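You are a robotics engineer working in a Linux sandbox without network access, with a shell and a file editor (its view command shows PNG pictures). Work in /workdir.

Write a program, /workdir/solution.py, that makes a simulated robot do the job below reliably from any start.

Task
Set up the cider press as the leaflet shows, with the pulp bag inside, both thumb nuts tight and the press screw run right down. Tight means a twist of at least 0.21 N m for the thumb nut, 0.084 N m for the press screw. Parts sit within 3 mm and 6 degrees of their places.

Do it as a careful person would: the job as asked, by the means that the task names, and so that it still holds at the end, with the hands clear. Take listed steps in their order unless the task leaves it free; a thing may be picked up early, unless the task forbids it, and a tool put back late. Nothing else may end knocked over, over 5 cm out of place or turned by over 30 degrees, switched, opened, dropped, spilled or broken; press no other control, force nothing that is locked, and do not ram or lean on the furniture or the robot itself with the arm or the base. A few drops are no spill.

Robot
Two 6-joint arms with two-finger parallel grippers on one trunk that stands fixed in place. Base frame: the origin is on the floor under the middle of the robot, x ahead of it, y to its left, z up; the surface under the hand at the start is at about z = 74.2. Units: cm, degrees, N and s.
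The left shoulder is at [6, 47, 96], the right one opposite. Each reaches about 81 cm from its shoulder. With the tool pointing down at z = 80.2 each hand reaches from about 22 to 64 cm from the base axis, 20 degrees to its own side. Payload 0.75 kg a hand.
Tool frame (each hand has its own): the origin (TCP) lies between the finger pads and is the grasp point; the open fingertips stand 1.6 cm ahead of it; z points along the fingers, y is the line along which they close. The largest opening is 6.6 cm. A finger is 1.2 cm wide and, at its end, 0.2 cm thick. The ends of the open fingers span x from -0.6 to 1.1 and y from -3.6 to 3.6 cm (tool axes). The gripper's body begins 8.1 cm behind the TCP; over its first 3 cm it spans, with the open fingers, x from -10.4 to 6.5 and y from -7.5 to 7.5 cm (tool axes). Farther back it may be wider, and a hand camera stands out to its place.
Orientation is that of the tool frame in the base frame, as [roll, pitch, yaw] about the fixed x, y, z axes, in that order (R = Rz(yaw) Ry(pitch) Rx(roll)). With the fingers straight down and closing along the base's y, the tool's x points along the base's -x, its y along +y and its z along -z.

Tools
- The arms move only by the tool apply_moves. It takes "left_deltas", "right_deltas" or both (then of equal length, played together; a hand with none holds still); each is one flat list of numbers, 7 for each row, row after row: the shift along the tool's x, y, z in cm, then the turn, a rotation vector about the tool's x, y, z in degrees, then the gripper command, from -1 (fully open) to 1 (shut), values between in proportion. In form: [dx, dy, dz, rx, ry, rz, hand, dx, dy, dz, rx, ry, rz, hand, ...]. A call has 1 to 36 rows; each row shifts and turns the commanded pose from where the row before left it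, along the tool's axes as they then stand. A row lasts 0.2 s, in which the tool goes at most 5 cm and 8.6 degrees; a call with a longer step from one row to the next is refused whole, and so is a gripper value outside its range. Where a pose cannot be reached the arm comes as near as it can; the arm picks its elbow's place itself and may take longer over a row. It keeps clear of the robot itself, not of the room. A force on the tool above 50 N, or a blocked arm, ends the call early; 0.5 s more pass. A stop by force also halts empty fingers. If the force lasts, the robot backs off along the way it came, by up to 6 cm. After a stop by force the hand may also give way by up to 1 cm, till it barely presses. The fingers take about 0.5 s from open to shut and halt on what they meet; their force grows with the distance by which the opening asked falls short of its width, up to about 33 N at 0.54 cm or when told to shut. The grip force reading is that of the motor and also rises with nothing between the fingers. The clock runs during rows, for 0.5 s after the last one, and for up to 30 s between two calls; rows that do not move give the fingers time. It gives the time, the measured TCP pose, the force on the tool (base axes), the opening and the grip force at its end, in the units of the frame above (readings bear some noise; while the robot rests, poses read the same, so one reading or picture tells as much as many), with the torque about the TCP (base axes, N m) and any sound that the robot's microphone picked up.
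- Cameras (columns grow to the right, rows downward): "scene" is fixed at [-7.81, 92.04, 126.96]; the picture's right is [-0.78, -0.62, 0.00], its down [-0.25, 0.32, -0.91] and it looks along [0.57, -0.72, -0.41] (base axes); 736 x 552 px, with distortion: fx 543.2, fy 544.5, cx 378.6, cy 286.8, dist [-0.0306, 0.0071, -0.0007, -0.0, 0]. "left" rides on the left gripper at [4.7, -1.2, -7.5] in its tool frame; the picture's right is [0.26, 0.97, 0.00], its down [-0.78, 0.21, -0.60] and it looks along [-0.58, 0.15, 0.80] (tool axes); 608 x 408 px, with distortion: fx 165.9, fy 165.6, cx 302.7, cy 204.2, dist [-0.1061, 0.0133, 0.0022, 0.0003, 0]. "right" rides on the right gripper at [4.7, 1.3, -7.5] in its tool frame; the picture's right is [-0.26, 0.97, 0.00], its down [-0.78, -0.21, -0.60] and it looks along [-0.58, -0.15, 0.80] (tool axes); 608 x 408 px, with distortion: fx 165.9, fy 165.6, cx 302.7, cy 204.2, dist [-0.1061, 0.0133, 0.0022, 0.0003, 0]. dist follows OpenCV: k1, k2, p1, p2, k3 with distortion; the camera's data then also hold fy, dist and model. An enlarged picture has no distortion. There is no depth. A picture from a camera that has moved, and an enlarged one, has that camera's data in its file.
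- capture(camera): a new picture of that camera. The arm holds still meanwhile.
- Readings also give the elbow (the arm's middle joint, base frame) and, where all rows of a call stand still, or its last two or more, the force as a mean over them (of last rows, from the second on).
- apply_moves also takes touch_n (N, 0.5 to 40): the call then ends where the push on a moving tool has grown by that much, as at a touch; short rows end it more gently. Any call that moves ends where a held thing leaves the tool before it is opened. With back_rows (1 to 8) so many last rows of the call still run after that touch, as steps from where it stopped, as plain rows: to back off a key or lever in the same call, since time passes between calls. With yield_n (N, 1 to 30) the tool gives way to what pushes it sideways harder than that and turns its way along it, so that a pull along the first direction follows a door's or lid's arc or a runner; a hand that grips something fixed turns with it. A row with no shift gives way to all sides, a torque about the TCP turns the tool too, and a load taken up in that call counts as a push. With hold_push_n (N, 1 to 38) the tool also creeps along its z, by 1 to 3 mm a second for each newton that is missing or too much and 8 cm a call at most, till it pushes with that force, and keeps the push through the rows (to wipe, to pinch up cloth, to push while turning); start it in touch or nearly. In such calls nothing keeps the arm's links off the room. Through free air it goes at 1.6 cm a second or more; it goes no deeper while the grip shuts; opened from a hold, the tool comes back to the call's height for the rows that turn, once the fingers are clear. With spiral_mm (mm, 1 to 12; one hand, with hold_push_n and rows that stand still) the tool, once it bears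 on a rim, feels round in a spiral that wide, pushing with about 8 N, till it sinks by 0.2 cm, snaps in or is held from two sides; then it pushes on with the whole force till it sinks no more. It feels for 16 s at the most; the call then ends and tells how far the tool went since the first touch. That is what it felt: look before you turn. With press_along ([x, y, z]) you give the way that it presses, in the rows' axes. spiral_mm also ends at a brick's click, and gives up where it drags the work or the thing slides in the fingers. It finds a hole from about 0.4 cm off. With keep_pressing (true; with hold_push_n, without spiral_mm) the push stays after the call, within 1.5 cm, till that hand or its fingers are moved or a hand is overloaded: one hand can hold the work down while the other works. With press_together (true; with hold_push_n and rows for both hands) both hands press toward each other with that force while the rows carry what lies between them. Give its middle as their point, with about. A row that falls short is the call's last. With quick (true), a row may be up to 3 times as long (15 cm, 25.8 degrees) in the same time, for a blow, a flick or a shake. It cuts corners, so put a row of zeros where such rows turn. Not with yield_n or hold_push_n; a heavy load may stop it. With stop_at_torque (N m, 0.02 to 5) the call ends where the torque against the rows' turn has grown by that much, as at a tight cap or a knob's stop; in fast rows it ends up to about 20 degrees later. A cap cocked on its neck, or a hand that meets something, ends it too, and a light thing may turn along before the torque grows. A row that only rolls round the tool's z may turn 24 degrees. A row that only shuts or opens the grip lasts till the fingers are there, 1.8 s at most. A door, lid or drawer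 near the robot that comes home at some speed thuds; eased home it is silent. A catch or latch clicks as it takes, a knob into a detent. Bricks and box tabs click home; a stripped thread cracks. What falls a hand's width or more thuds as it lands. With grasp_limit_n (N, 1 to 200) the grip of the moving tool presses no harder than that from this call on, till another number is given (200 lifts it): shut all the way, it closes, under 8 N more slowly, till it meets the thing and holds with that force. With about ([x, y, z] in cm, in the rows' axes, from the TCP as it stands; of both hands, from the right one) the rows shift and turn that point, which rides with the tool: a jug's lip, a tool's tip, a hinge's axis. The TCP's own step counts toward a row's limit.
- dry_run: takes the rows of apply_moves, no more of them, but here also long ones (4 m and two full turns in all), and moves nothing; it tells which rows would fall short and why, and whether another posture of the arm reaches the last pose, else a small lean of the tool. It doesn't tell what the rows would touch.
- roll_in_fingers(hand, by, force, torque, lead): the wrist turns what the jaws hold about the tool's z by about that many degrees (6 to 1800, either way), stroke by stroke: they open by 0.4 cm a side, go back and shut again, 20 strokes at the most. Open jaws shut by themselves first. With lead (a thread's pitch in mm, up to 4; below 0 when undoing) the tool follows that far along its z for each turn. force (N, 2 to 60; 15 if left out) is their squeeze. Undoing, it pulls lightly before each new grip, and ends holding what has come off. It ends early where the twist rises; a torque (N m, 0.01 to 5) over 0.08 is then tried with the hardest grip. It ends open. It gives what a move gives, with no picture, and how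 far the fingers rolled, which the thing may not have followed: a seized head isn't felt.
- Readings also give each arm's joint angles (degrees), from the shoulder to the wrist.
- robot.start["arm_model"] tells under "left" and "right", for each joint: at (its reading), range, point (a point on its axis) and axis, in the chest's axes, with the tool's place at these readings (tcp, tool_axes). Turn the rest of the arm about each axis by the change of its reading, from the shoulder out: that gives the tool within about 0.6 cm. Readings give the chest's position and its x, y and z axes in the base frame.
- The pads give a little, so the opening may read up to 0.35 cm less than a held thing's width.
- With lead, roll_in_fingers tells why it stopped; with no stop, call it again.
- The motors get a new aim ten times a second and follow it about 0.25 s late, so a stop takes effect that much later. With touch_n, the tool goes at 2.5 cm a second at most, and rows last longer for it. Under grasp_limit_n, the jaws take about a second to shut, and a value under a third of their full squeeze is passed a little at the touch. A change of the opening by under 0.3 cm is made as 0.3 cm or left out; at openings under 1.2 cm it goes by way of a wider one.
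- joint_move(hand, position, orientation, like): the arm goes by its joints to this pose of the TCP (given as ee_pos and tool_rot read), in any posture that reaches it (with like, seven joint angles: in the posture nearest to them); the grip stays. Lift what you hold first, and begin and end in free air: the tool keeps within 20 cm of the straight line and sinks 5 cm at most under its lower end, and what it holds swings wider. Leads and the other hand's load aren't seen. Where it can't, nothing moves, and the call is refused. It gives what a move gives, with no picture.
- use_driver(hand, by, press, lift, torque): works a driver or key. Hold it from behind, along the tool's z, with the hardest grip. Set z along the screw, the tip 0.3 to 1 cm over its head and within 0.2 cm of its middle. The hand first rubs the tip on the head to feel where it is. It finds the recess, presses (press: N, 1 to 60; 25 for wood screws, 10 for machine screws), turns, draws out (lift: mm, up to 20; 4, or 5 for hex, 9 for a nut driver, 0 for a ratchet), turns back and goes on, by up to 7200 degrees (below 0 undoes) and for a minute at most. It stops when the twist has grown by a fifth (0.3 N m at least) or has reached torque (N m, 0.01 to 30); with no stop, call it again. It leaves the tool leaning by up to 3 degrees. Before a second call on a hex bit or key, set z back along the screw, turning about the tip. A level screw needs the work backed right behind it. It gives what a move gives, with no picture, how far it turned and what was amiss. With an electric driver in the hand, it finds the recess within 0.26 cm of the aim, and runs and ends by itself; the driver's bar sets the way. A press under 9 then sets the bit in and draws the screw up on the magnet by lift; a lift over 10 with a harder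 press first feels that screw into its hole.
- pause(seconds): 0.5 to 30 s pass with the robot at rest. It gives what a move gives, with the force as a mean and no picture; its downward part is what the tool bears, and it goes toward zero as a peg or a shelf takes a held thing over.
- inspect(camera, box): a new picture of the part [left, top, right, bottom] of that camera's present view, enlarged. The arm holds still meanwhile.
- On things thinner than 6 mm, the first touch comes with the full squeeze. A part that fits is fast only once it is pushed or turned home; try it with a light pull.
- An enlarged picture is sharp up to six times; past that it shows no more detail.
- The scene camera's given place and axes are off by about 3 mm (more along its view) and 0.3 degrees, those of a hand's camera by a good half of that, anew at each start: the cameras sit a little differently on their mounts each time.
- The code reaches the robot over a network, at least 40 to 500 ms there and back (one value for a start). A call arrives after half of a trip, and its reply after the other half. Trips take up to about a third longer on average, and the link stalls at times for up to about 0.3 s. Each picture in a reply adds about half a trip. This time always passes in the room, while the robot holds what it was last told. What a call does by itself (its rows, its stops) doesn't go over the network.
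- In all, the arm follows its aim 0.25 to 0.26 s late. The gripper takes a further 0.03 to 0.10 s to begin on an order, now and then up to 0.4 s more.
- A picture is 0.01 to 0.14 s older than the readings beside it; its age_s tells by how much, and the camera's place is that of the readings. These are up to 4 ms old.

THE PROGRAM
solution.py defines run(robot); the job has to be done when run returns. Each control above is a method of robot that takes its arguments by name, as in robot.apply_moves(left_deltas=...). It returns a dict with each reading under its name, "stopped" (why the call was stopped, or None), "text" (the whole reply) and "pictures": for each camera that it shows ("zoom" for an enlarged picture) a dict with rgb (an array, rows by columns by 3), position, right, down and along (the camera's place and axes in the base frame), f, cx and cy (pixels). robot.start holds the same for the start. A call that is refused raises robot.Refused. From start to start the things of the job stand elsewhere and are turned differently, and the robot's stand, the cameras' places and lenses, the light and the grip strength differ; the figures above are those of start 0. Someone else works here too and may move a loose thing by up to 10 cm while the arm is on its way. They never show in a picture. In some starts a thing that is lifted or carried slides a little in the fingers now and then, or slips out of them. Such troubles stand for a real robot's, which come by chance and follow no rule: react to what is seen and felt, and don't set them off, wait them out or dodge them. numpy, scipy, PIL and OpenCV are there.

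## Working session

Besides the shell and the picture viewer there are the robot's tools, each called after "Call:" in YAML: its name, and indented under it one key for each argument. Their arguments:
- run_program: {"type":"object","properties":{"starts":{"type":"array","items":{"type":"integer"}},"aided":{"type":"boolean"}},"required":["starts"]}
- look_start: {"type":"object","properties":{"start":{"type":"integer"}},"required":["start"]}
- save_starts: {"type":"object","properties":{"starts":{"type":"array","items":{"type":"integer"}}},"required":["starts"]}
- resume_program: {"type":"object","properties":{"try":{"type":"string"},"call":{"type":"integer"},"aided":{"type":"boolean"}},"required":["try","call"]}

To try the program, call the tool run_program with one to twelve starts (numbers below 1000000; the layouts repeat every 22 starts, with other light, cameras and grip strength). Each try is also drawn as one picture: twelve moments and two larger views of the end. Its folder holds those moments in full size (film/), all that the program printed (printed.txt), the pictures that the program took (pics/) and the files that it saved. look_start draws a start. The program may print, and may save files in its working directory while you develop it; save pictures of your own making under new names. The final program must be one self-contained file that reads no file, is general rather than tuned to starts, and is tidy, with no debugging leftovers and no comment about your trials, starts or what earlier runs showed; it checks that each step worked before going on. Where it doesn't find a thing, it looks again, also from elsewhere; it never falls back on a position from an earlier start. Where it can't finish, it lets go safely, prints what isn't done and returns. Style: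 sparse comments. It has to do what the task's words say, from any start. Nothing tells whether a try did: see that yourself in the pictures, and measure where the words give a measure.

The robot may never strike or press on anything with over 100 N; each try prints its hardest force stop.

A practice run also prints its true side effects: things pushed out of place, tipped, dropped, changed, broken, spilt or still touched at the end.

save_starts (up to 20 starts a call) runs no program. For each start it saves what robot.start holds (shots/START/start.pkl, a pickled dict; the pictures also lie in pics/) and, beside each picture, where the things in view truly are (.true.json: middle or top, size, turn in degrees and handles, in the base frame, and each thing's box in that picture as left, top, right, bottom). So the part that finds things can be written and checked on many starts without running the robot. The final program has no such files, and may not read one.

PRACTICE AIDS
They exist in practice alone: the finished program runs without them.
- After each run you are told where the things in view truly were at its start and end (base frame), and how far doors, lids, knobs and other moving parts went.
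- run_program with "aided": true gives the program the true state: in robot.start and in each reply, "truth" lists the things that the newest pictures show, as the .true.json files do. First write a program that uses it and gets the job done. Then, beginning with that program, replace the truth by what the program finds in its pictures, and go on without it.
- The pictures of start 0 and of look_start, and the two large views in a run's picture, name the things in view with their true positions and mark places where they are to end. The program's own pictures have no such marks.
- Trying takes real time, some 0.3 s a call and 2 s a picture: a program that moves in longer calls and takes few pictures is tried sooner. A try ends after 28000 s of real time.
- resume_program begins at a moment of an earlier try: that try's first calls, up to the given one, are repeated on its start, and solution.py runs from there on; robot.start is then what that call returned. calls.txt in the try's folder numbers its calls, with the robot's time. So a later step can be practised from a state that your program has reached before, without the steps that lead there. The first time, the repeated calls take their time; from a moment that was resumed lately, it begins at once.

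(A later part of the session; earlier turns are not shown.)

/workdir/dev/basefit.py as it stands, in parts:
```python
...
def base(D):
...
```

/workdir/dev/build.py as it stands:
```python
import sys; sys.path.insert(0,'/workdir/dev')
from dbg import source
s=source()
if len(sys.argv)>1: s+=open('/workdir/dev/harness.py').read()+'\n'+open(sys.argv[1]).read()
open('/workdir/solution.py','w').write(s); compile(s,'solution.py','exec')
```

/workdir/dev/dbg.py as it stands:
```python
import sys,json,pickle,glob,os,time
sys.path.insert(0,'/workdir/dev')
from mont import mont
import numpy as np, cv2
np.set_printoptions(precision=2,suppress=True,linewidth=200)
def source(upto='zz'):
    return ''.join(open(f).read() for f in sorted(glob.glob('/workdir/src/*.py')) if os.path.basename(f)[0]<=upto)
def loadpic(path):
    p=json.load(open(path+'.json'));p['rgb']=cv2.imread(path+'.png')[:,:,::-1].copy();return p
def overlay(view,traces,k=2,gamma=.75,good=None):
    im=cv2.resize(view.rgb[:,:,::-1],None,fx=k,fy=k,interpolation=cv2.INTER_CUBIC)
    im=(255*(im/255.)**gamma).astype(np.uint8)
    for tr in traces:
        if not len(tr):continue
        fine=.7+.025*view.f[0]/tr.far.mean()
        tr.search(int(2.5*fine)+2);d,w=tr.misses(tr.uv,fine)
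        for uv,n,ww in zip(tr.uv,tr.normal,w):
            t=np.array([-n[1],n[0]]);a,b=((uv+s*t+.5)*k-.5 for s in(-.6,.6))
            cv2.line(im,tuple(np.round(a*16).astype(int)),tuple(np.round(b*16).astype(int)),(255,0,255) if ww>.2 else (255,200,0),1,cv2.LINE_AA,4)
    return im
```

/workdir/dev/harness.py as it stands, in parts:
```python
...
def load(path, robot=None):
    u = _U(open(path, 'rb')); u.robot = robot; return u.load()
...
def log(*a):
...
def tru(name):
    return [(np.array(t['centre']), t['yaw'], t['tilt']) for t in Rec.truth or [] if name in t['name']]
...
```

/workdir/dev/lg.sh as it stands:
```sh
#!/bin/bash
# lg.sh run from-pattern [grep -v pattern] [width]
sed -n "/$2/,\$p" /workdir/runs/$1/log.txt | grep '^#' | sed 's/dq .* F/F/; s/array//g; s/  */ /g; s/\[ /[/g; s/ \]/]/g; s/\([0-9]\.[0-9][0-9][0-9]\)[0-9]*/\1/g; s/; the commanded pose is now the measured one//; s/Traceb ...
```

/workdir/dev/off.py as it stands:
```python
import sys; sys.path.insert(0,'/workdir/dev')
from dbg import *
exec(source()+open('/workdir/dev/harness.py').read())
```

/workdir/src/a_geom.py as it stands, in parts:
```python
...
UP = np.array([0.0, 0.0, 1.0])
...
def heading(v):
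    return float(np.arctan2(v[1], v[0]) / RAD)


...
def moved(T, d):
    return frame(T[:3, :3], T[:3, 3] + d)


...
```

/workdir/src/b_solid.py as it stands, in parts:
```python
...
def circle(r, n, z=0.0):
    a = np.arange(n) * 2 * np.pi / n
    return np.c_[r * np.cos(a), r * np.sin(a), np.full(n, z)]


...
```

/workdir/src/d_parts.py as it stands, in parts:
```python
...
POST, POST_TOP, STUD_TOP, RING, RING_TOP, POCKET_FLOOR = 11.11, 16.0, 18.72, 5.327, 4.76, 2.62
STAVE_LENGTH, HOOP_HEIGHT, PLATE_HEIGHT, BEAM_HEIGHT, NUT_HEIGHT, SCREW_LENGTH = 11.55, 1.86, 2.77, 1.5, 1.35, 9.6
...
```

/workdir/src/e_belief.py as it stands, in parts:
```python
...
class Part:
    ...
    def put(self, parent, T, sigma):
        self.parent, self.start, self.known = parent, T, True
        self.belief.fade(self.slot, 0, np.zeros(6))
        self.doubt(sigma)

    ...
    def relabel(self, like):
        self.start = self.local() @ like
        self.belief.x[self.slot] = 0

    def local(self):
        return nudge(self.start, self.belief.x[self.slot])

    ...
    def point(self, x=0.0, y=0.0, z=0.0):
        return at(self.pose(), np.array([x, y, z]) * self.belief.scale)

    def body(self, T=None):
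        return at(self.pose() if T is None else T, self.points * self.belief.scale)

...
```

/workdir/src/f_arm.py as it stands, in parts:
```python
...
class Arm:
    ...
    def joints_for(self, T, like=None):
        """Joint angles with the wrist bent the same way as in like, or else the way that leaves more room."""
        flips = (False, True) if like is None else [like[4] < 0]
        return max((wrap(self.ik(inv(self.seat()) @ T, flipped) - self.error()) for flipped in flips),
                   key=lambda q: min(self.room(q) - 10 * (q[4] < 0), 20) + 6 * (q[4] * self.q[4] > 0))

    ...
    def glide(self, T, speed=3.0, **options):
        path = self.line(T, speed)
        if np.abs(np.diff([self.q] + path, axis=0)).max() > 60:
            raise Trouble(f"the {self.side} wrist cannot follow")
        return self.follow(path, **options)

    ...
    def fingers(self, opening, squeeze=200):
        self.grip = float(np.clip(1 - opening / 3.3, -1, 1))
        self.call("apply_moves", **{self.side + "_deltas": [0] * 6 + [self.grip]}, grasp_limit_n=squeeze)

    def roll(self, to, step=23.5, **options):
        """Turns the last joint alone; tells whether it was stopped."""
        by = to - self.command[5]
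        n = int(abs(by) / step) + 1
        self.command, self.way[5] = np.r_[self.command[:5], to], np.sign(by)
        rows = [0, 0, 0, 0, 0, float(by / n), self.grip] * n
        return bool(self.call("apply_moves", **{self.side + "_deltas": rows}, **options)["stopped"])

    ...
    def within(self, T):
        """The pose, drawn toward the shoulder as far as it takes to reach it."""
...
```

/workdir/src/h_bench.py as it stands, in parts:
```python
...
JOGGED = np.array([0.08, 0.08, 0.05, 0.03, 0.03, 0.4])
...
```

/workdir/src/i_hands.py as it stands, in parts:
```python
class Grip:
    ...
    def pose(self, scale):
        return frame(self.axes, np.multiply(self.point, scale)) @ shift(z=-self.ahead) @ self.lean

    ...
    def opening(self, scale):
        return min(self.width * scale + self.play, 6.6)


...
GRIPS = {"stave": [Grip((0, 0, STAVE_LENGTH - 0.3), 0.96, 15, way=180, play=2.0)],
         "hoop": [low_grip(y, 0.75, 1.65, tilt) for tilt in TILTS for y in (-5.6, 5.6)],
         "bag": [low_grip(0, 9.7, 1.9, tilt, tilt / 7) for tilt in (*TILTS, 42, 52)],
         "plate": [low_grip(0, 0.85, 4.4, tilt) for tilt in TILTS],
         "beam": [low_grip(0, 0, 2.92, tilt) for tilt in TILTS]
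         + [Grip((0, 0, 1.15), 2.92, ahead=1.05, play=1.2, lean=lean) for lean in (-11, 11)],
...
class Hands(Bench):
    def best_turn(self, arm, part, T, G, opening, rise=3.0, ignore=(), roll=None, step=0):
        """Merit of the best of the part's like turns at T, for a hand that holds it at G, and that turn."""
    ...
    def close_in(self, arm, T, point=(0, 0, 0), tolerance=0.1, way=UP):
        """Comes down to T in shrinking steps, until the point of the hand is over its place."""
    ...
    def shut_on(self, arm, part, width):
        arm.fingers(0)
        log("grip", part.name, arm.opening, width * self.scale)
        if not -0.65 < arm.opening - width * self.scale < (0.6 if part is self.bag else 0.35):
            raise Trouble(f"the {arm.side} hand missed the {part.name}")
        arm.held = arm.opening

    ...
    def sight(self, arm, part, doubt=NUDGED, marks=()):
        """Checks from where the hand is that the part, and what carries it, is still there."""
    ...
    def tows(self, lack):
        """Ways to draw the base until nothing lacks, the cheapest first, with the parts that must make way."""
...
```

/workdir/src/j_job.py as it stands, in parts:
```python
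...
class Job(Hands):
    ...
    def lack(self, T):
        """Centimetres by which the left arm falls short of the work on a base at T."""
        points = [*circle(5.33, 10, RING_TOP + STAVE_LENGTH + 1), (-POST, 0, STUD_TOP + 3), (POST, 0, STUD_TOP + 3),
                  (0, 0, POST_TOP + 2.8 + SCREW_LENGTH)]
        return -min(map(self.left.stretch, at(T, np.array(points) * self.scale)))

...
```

```bash
cd /workdir && export OMP_NUM_THREADS=1 OPENBLAS_NUM_THREADS=1; for s in 0 1 4 6 7 8 10 33; do echo "== $s"; dev/lg.sh 023_start$s 'STAGE kit' 'xx' 130 | sed -n '/STAGE tow/q;p' | grep " tow \|base at\| rim " ; done; dev/lg.sh 023_start7 'STAGE kit' 'xx' 130 | grep towed; cat > tmp/q5.py <<'E'
import sys; sys.path.insert(0,'/workdir/dev')
from off import *
J=load('runs/023_start7/mh_0171.pkl')
def chart(J,f='tmp/a.png',k=7):
    im=cv2.resize(np.uint8(J.top[...,None]*[120,120,120]),None,fx=k,fy=k,interpolation=0)
    for p in J.belief.known:
        for q in p.body(): cv2.circle(im,(int((q[1]+70.5)*k),int((q[0]+.5)*k)),1,(0,255,255),-1)
    cv2.circle(im,(int(117.5*k),int(6.5*k)),8,(0,0,255),-1)
    cv2.imwrite(f,im[::-1,::-1])
chart(J); print(J.lack(J.base.pose()), heading(J.left.shoulder-J.base.point()),[(round(t[0],1),t[1],len(t[2]),[p.name for p in t[3]]) for t in J.tows(J.lack)])
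E
python3 tmp/q5.py
```

```text
== 0
#116 t203 tow -126 22 [43.79 19.64 74.29] 90 [('left', 'beam', ([39.93, 49.])), ('left', 'plate', ([55. , 37.96]))]
#174 t291 rim 1.82
#192 t315 base at [43.47 19.76 74.29] -89.499 -90.081 -1.496
== 1
#115 t218 tow -126 17 [38.26 15.14 73.54] 90 [('left', 'beam', ([32.07, 34.98]))]
#146 t268 rim 1.58
#162 t291 base at [38.28 15.52 73.54] -79.691 -80.532 -1.284
== 4
#125 t210 tow -126 21 [35.55 12.34 74.72] 90 [('left', 'beam', ([33.92, 39.01])), ('left', 'plate', ([53. , 48.95]))]
#175 t284 rim 1.82
#193 t306 base at [35.3 12.34 74.71] -105.861 -107.822 -1.274
== 6
#119 t232 tow -90 19 [35.12 8.85 73.66] 90 []
#129 t252 rim 1.62
#146 t277 base at [35.12 10.02 73.66] -109.791 -111.462 -1.676
== 7
#119 t222 tow -90 17 [35.15 6.44 73.97] 90 [('left', 'beam', ([44. , 51.93]))]
#155 t281 rim 1.66
#171 t303 base at [35.89 7.28 73.98] -107.919 -125.509 1.228
== 8
#127 t246 tow -90 21 [40.46 13.8 74.08] 90 [('left', 'plate', ([42. , 48.95]))]
#160 t302 rim 1.87
#178 t328 base at [40.45 14.48 74.09] -111.640 -113.400 -1.484
== 10
#114 t238 tow -126 23 [39.83 16.09 73.41] 90 [('left', 'beam', ([41.99, 58.92])), ('left', 'plate', ([54. , 31.95]))]
#168 t338 rim 1.9
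#187 t369 base at [39.73 15.83 73.41] -98.871 -99.313 -1.305
== 33
#116 t210 tow -126 22 [33.37 12.74 74.25] 90 [('left', 'plate', ([46. , 28.95]))]
#153 t264 rim 1.68
#171 t289 base at [33.62 13.27 74.27] -81.247 -81.734 -1.281
#156 t282 towed 1 18.0 0.046 [14.6 -15.5 0.] 1.68 [0.09 0.46 0.38 -0.26]
#157 t283 towed 3 18.563 0.161 [20.6 -21.2 0.2] 1.8 [0.15 0.67 0.62 1.38]
#158 t285 towed 5 20.502 0.109 [20.2 -20.5 0.6] 1.86 [0.2 0.36 0.71 1.36]
#159 t286 towed 7 21.817 -0.103 [18.8 -21.4 -2.8] 1.88 [0.24 0.05 0.58 1.62]
#160 t288 towed 9 20.574 0.161 [20.5 -21.7 -1.7] 1.92 [0.17 0.55 0.87 0.96]
#161 t289 towed 11 22.510 -0.031 [19.2 -21.2 -1.3] 1.92 [0.14 -0.08 0.58 1.16]
#162 t290 towed 13 22.134 -0.017 [18.6 -19.3 -3.] 1.92 [0.09 0.17 0.58 0.89]
#163 t292 towed 15 21.923 0.093 [22.2 -22.5 -3.8] 1.92 [0.05 0.2 0.73 0.91]
#164 t293 towed 16 23.040 0.091 [20.7 -22.6 -2.2] 1.92 [0.02 0.11 0.37 0.52]
1.2288625275431215 126.94869321113197 []
```

View /workdir/tmp/a.png

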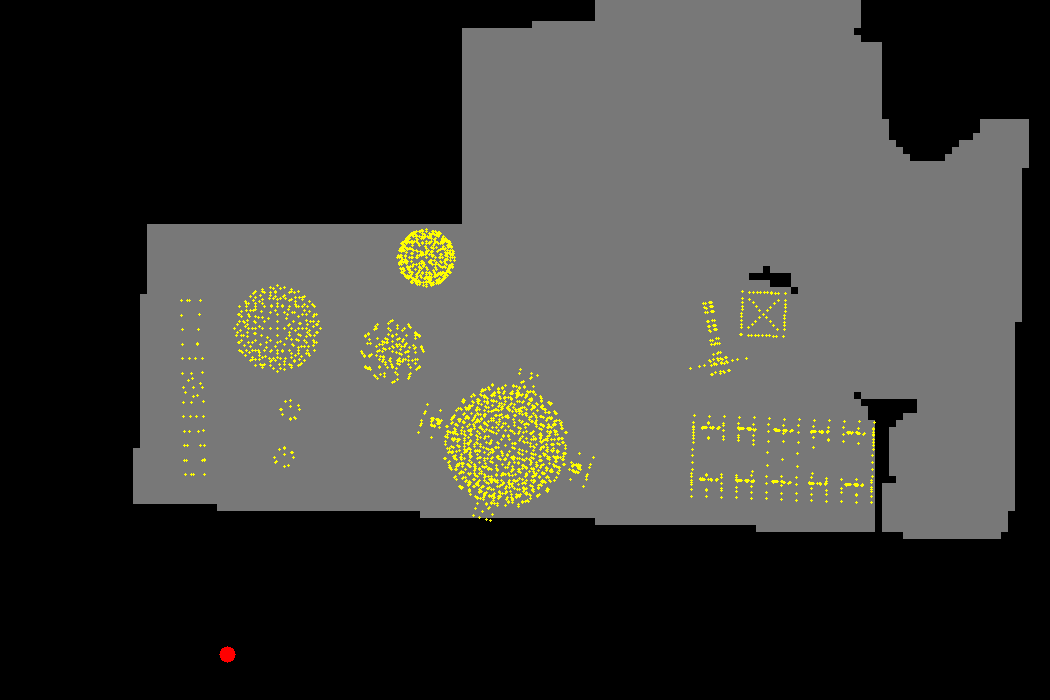

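```bash
cd /workdir && cp -r src bak/src_023 && cat dev/ed.py && cat > dev/m_x.py <<'E'
LAST='nut1'
def PATCH(J):
    left=J.left; part=J.nuts[1]; grip=GRIPS['nut'][0]; lowest=POST_TOP+BEAM_HEIGHT
    def take(roll):
        G, left.grip = grip.pose(J.scale), 1 - grip.opening(J.scale) / 3.3
        part.relabel(J.best_turn(left, part, part.pose(), G, grip.opening(J.scale), roll=roll)[1])
        left.roll(left.joints_for(part.pose() @ G)[5])
        J.sight(left, part, JOGGED, [J.beam])
        log("height", part.local()[:3, 3] / J.scale)
        J.close_in(left, part.pose() @ G, tolerance=0.1)
        J.shut_on(left, part, grip.width)
    def leave():
        part.put(J.base, part.local(), [0.04, 0.04, 0.2, 1.5, 1.5, 0])
        left.fingers(grip.opening(J.scale)); left.glide(left.within(moved(left.pose(), 2.4 * UP)), 1.5)
    def stroke(to, t=0.12):
        q=left.q[5]; s=left.roll(to, 12, stop_at_torque=t, grasp_limit_n=16 if t<0.2 else 200); log('stroke', q, s, left.q[5], left.torque, left.force); return s
    take(-150); stroke(155); leave()
    take(150)
    for to in (145,140,130,100,50,0,-50,-100,-155): left.roll(to,12); log('back',left.q[5],left.torque,left.force)
    leave()
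    for k in range(4):
        take(-150); left.glide(moved(left.pose(), -0.15 * UP), 1.0, free=False); s=stroke(155); leave()
        if s: break
    if s:
        for k in range(k+2):
            take(150); left.roll(-155,12); log('back',left.q[5],left.torque,left.force); leave()
        take(-150); T=left.pose(); left.glide(moved(T,1.2*UP),0.5); log('lifted',left.pose()[2,3]-T[2,3],left.force,left.opening); J.left.robot.capture(camera='left'); log(tru('nut'))
        J.close_in(left,moved(T,0.7*UP),tolerance=0.05); left.glide(moved(T,-0.3*UP),0.5,free=False); log('down',left.pose()[2,3]-T[2,3],left.force); leave()
        for k in range(4):
            take(-150); left.glide(moved(left.pose(), -0.15 * UP), 1.0, free=False); s=stroke(155); leave()
            if s: break
    take(-150); leave()
E
python3 dev/build.py dev/m_x.py && echo "/workdir/runs/023_start10/cp_1094_nut1.pkl" > dev/resume.txt; sed -n 1092,1097p runs/023_start10/calls.txt
```

```text
def sub(f,*pairs):
    f='/workdir/src/'+f+'.py' if '/' not in f else f
    s=open(f).read()
    for a,b in pairs:
        assert s.count(a)==1,(f,s.count(a),a)
        s=s.replace(a,b)
    open(f,'w').write(s)
def span(f,a,b,new):
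    f='/workdir/src/'+f+'.py' if '/' not in f else f
    s=open(f).read();i=s.index(a);j=s.index(b,i+1) if b else len(s)
    open(f,'w').write(s[:i]+new+s[j:])
1092 2168.4 s apply_moves
1093 2170.6 s apply_moves
1094 2171.0 s inspect
1095 2174.6 s apply_moves
1096 2178.3 s apply_moves
1097 2178.8 s inspect
```

Call:
resume_program:
  try: "023_start10"
  call: 1094
  aided: true

```text
start 10: the program ran to its end; ended at 2320 s after 72 calls; force stops 0; side effects: none; picture: runs/024_start10/film.png
truly, at the start (base frame, cm): press base middle [54.9, 0.9, 83.4], turned -91.0 degrees; oak stave middle [30.0, -15.4, 80.7], turned -89.0 degrees; oak stave middle [30.1, -21.1, 80.7], turned -89.0 degrees; oak stave middle [30.3, -26.8, 80.7], turned -89.0 degrees; oak stave middle [30.4, -32.5, 80.7], turned -89.0 degrees; oak stave middle [30.5, -38.2, 80.7], turned -89.0 degrees; oak stave middle [38.2, -15.2, 80.7], turned -89.0 degrees; oak stave middle [38.3, -20.9, 80.7], turned -89.0 degrees; oak stave middle [38.4, -26.6, 80.7], turned -89.0 degrees; oak stave middle [38.5, -32.3, 80.7], turned -89.0 degrees; oak stave middle [38.6, -38.0, 80.7], turned -89.0 degrees; top hoop middle [48.7, 46.5, 74.5], turned 175.0 degrees; pulp bag middle [61.6, 22.1, 79.8], turned 105.0 degrees; pressing plate middle [42.1, 25.7, 74.9], turned -18.0 degrees; crossbeam middle [27.3, 18.3, 74.5], turned -95.0 degrees; thumb nut middle [35.4, 11.8, 74.2], turned 174.0 degrees
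truly, at the end (base frame, cm): press base middle [39.2, 16.1, 83.4], turned -99.0 degrees; oak stave middle [34.9, 13.4, 82.3], turned -63.0 degrees; oak stave middle [36.0, 20.0, 82.3], turned 45.0 degrees; oak stave middle [40.6, 10.5, 82.3], turned -172.0 degrees; oak stave middle [37.3, 10.9, 82.3], turned -27.0 degrees; oak stave middle [34.4, 16.9, 82.3], turned 80.0 degrees; oak stave middle [39.1, 21.5, 82.3], turned 9.0 degrees; oak stave middle [45.0, 18.5, 82.3], turned -64.0 degrees; oak stave middle [43.9, 11.9, 82.3], turned -136.0 degrees; top hoop middle [39.9, 15.9, 87.8], turned 135.0 degrees; pulp bag middle [39.8, 15.9, 82.4], turned 145.0 degrees; pressing plate middle [39.9, 16.0, 88.2], turned 42.0 degrees; crossbeam middle [40.0, 16.0, 90.9], turned -100.0 degrees; thumb nut middle [41.9, 27.5, 93.0], turned 13.0 degrees; thumb nut middle [38.0, 4.4, 92.6], turned -37.0 degrees; press screw middle [59.6, -27.4, 74.7], turned 118.0 degrees
```

```bash
cd /workdir; dev/lg.sh 024_start10 '^#' 'close_in\| ob \| mv ' 160; dev/lg.sh 024_start10 '^#' xx 160 | grep " ob " | sed 's/ beam.*//'
```

```text
#1096 t2174 height [-11.08 0.01 18.16]
#1099 t2181 grip nut 2.91 3.036
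#1100 t2187 stroke -146.254 False 154.642 0.051 [3.6 -1.4 -0.1]
#1104 t2193 height [-11.09 -0. 18.22]
#1107 t2198 grip nut 2.89 3.035
#1108 t2200 back 145.366 -0.059 [-0.5 0.7 6.3]
#1109 t2201 back 140.361 -0.042 [-0.3 -0.7 6.]
#1110 t2202 back 130.403 -0.059 [-2.1 0.6 6.9]
#1111 t2203 back 100.444 -0.048 [0.3 -0.6 5.9]
#1112 t2205 back 50.377 -0.022 [-0.3 0.8 2.7]
#1113 t2207 back 0.200 0.016 [2.1 -2.8 3.3]
#1114 t2209 back -49.629 -0.021 [-2.2 0.5 8.9]
#1115 t2211 back -99.672 -0.021 [0.3 -0.4 7.7]
#1116 t2213 back -154.378 -0.056 [0.3 0.4 5.4]
#1120 t2218 height [-11.07 -0.01 18.23]
#1123 t2224 grip nut 2.92 3.035
#1125 t2232 stroke -146.076 False 154.535 0.010 [4.1 -1.6 -0.6]
#1129 t2239 height [-11.06 -0. 18.16]
#1137 t2253 grip nut 2.89 3.036
#1139 t2261 stroke -145.440 False 154.882 0.021 [0. -0.5 2.2]
#1143 t2268 height [-11.03 0.01 18.1]
#1146 t2274 grip nut 2.87 3.037
#1148 t2281 stroke -144.604 False 154.191 0.022 [2.6 -1.1 2.5]
#1152 t2288 height [-11.02 0.01 18.03]
#1155 t2295 grip nut 2.87 3.037
#1157 t2302 stroke -144.573 False 154.679 0.021 [1.5 -0.6 0.5]
#1161 t2310 height [-11.02 0.02 17.97]
#1164 t2315 grip nut 2.87 3.037
#1096 t2174 ob 1 l f783 nut 0.95 [-0.02 -0.01 0.02 0.01 -0.16 0.3] TE[-0.25 -0.26 -0.08] tilt 0/1
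#1104 t2193 ob 2 l f788 nut 0.98 [0.05 0.07 -0.02 1.32 0.67 -0.16] TE[-0.22 -0.22 0.02] tilt 0/2
#1120 t2218 ob 3 l f788 nut 0.96 [0. -0.04 0.02 -1.54 -0.34 0.19] TE[-0.24 -0.21 -0.08] tilt 0/0
#1129 t2239 ob 4 l f801 nut 0.97 [0. -0.05 -0.05 -0.8 -0.39 0.06] TE[-0.24 -0.22 -0.04] tilt 0/1
#1143 t2268 ob 5 l f788 nut 0.95 [0.04 -0.04 -0.06 -0.41 0.52 -0.03] TE[-0.29 -0.25 -0.01] tilt 0/1
#1152 t2288 ob 6 l f790 nut 0.95 [0.02 -0.03 -0.11 -0.21 -0.43 0.03] TE[-0.28 -0.26 -0.01] tilt 0/1
#1161 t2310 ob 7 l f793 nut 0.97 [0.04 -0.03 -0.08 0.47 -0.31 -0.04] TE[-0.26 -0.28 0.01] tilt 0/1
```

```bash
cd /workdir && cat src/b_solid.py | head -75; sed -n 75,170p src/c_view.py; grep -n "^def \|^class \|^[A-Z]" src/a_geom.py; ls runs/*/tr_* | wc -l; ls runs/*/tr_* | sed 's/runs.//; s/_start/s/; s/.tr_/:/; s/.pkl//' | tr '\n' ' '
```

```text
# ---------------------------------------------------------------- solids

NOTHING, DARK, HOLE, SHINY, STEEL, WOOD, RED, BRASS, CLOTH, RACK, UNKNOWN = range(11)
# Brightness rank of each material; the sign of an edge is trusted where ranks differ by 2 or more.
RANK = np.array([3, 1, -1, 3, np.nan, 2, 2, np.nan, 2.5, 1, np.nan])


class Solid:
    """A convex solid with convex holes, given in its own frame T within a part."""

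    def __init__(self, material, T=None, holes=(), traced=True, creases=False):
        self.material, self.holes, self.traced, self.creases = material, holes, traced, creases
        self.T = np.eye(4) if T is None else T
        self.back = inv(self.T)

    def cast(self, eye, D):
        t0, t1 = self.span(at(self.back, eye), D @ self.T[:3, :3])
        t0 = np.maximum(t0, 0)
        material = np.full(len(D), self.material)
        hit = np.flatnonzero(t0 < t1)
        for hole in self.holes if len(hit) else ():
            s0, s1 = hole.span(at(hole.back, eye), D[hit] @ hole.T[:3, :3])
            inside = (s0 <= t0[hit]) & (s1 > t0[hit])
            t0[hit[inside]] = s1[inside]
            material[hit[inside]] = hole.material
        return np.where(t0 < t1, t0, np.inf), material

    def distance(self, P):
        outside = self.beyond(at(self.back, P))
        return np.maximum(outside, -self.holes[0].distance(P)) if self.holes else outside


def plane_span(N, b, eye, D):
    rate = D @ N.T
    rate[np.abs(rate) < 1e-9] = 1e-9
    t = (b - N @ eye) / rate
    return np.where(rate < 0, t, -np.inf).max(1), np.where(rate > 0, t, np.inf).min(1)


class Hull(Solid):
    def __init__(self, points, material, **kw):
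        super().__init__(material, **kw)
        self.points = np.asarray(points, float)
        planes = np.unique(ConvexHull(self.points).equations.round(6), axis=0)
        self.N, self.b = planes[:, :3], -planes[:, 3]
        self.lines = []

    def span(self, eye, D):
        return plane_span(self.N, self.b, eye, D)

    def beyond(self, P):
        return (P @ self.N.T - self.b).max(1)

    def outline(self, eye):
        return self.lines


class Prism(Hull):
    def __init__(self, corners, z0, z1, material, **kw):
        low, high = (np.c_[corners, np.full(len(corners), z)] for z in (z0, z1))
        super().__init__(np.r_[low, high], material, **kw)
        self.lines = [np.array(pair) for A, B in ((high, np.roll(high, 1, 0)), (low, np.roll(low, 1, 0)), (low, high))
                      for pair in zip(A, B)]


def block(x, y, z0, z1, material, **kw):
    return Prism([(-x, -y), (x, -y), (x, y), (-x, y)], z0, z1, material, **kw)


def circle(r, n, z=0.0):
    a = np.arange(n) * 2 * np.pi / n
    return np.c_[r * np.cos(a), r * np.sin(a), np.full(n, z)]

    def __init__(self, view, placed, index, spacing=4.0):
        solids, T, scale = placed[index]
        eye = view.T[:3, 3]
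        local_eye = at(inv(T), eye) / scale
        points, tangents, line_ids, creases = [], [], [], []
        for solid in [s for top in solids for s in (top, *top.holes) if s.traced]:
            for line in solid.outline(at(solid.back, local_eye)):
                line = at(solid.T, line)
                run = np.r_[0, np.cumsum(np.linalg.norm(np.diff(line, axis=0), axis=1))]
                depth = max(np.linalg.norm(line - local_eye, axis=1).mean(), 4)
                n = int(np.clip(run[-1] * view.f[0] / depth / spacing, 1, 40 if len(line) == 2 else 120))
                s = (np.arange(n) + 0.5) / n * run[-1]
                points.append(np.stack([np.interp(s, run, line[:, k]) for k in range(3)], 1))
                tangents.append(np.diff(line, axis=0)[np.searchsorted(run, s) - 1])
                line_ids.append(len(points) * 8 + (np.zeros(n, int) if len(line) == 2 else np.arange(n) * 4 // n))
                creases.append(np.full(n, solid.creases))
        p, t, line_id, crease = (np.concatenate(a) for a in (points, tangents, line_ids, creases))
        P = at(T, p * scale)
        uv, J = view.slopes(P)
        t = t @ T[:3, :3].T
        along = np.einsum("nij,nj->ni", J, t / np.linalg.norm(t, axis=1)[:, None])
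        length = np.linalg.norm(along, axis=1) + 1e-9
        normal = np.c_[along[:, 1], -along[:, 0]] / length[:, None]
        far = np.linalg.norm(P - eye, axis=1)
        keep = view.inside(uv) & ((P - eye) @ view.T[:3, 2] > 0.42 * far) & (length > 0.15 * view.f[0] / far)
        p, P, uv, normal, far, line_id, crease = (a[keep] for a in (p, P, uv, normal, far, line_id, crease))
        sign = np.zeros(len(p))
        keep = np.zeros(len(p), bool)
        sides = np.zeros((2, len(p)), int)
        if len(p):
            D = np.r_[(P - eye) / far[:, None], view.rays(np.r_[uv + 1.2 * normal, uv - 1.2 * normal])]
            near, material, _ = (a.reshape(3, -1) for a in first_hit(placed, eye, D))
            sides = material[1:]
            with np.errstate(invalid="ignore"):
                step = RANK[sides[0]] - RANK[sides[1]]
                sign = np.where(np.abs(step) >= 2, np.sign(step), 0)
                jump = np.abs(near[1] - near[2]) > 1.5
            keep = (near[0] > far - 0.12) & ((sides != UNKNOWN) | (near[1:] > far + 2.5)).all(0)
            keep &= (sides[0] != sides[1]) | crease | (jump & (sides[0] == WOOD))
        self.view = view
        self.p, self.uv, self.normal, self.far, self.sign, self.line = (
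            a[keep] for a in (p, uv, normal, far, sign, line_id))
        self.sides = sides[:, keep]

    def __len__(self):
        return len(self.p)

    def best_shift(self, spread, slack):
        """The shift in pixels, likely under the covariance spread, that lays the points best on edges."""
        reach = int(min(3.5 * np.sqrt(spread.diagonal().max()), 200)) + 2
        score = np.zeros((2 * reach + 1,) * 2, np.float32)
        w, h = self.view.size
        picks = range(0, len(self), max(1, len(self) // 200))
        for i in picks:
            m = self.view.edge_map(int(round(heading(self.normal[i]) / 22.5)), int(self.sign[i]), slack)
            u, v = np.round(self.uv[i]).astype(int) - reach
            u0, v0, u1, v1 = max(u, 0), max(v, 0), min(u + 2 * reach + 1, w), min(v + 2 * reach + 1, h)
            score[v0 - v:v1 - v, u0 - u:u1 - u] += m[v0:v1, u0:u1]
        shifts = np.mgrid[-reach:reach + 1, -reach:reach + 1][::-1].reshape(2, -1).T
        unlikely = (shifts @ np.linalg.inv(spread + np.eye(2)) * shifts).sum(1)
        return shifts[np.argmax(score.ravel() / len(picks) - 0.008 * unlikely)].astype(float)

    def search(self, reach):
        """The four strongest edges across each point: their offsets and strengths."""
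        offsets = np.arange(-reach, reach + 0.25, 0.5)
        grid = self.uv[:, None] + offsets[:, None] * self.normal[:, None]
        side = np.c_[-self.normal[:, 1], self.normal[:, 0]][:, None]
        gx, gy = (sum(self.view.sample(g, grid + k * side) for k in (-1.3, 0, 1.3)) / 3
                  for g in (self.view.gx, self.view.gy))
        r = self.view.response(gx, gy, self.normal[:, 0, None, None], self.normal[:, 1, None, None], self.sign[:, None])
        a, b, c = r[:, :-2], r[:, 1:-1], r[:, 2:]
        peak = np.where((b >= a) & (b > c) & (b > 1.2), b, 0)
        place = offsets[1:-1] + 0.25 * (a - c) / np.minimum(a - 2 * b + c, -1e-6)
        order = np.argsort(-peak, 1)[:, :4]
        self.strength = np.take_along_axis(peak, order, 1)
        self.offset = np.where(self.strength > 0, np.take_along_axis(place, order, 1), 1e3)

    def misses(self, uv, sigma):
        """For points now seen at uv: the way to the likeliest edge, and how far to trust it."""
        d = self.offset - ((uv - self.uv) * self.normal).sum(1)[:, None]
        merit = self.strength / (self.strength + 6) * np.exp(-0.5 * np.minimum((d / sigma) ** 2, 60))
        k = merit.argmax(1)[:, None]
        return np.take_along_axis(d, k, 1)[:, 0], np.take_along_axis(merit, k, 1)[:, 0]

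    def share(self, uv, sigma):
        """The share of the points that lie on edges; less if those facing one way do not."""
        found = self.normal[self.misses(uv, sigma)[1] > 0.2]
        share = len(found) / len(self)
        worst = eigvalsh(found.T @ found + 4 * share * np.eye(2), self.normal.T @ self.normal + 4 * np.eye(2))[0]
        return min(share, worst + 0.2)
10:UP = np.array([0.0, 0.0, 1.0])
11:RAD = np.pi / 180
14:class Trouble(Exception):
18:class Dropped(Trouble):
24:def norm(v):
28:def unit(v):
33:def flat(v):
37:def turn(v):
41:def turn_of(R):
45:def rz(a):
49:def heading(v):
53:def bearing(a):
57:def wrap(a, period=360):
61:def angle(a, b):
65:def frame(R=None, p=(0, 0, 0)):
73:def shift(x=0.0, y=0.0, z=0.0):
77:def moved(T, d):
81:def inv(T):
85:def at(T, P):
89:def nudge(T, d):
93:def gap(A, B):
97:def upright(R):
55
021s1:0185_rack 021s1:0599_stave 021s3:0544_base 021s3:0555_stave 021s4:0110_nut 021s4:0648_stave 021s4:0657_stave 021s5:0969_base 021s6:0348_stave 021s6:0360_stave 021s9:0142_plate 021s9:0912_plate 021s9:1150_screw 022s0:0957_plate 022s11:0687_bag 022s11:0699_bag 022s11:0710_bag 022s4:0874_hoop 022s4:0903_hoop 022s4:0911_hoop 022s4:0934_hoop 022s4:0942_hoop 022s4:0950_hoop 022s4:0971_hoop 022s4:0979_hoop 022s4:0986_hoop 022s4:1007_hoop 022s4:1015_hoop 022s5:0098_nut 022s5:0668_beam 022s5:0779_nut 022s6:0689_hoop 022s6:0813_bag 022s6:0830_bag 022s9:0130_plate 022s9:0357_stave 023s1:0713_plate 023s1:0735_plate 023s1:0920_nut 023s10:0747_beam 023s10:1448_screw 023s10:1479_screw 023s10:1486_screw 023s10:1523_screw 023s33:0436_stave 023s8:0710_nut 023s8:1010_screw 023s8:1044_screw 023s8:1052_screw 023s8:1062_screw 023s8:1099_screw 023s8:1107_screw 023s8:1115_screw 023s8:1144_screw 023s8:1152_screw 
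```

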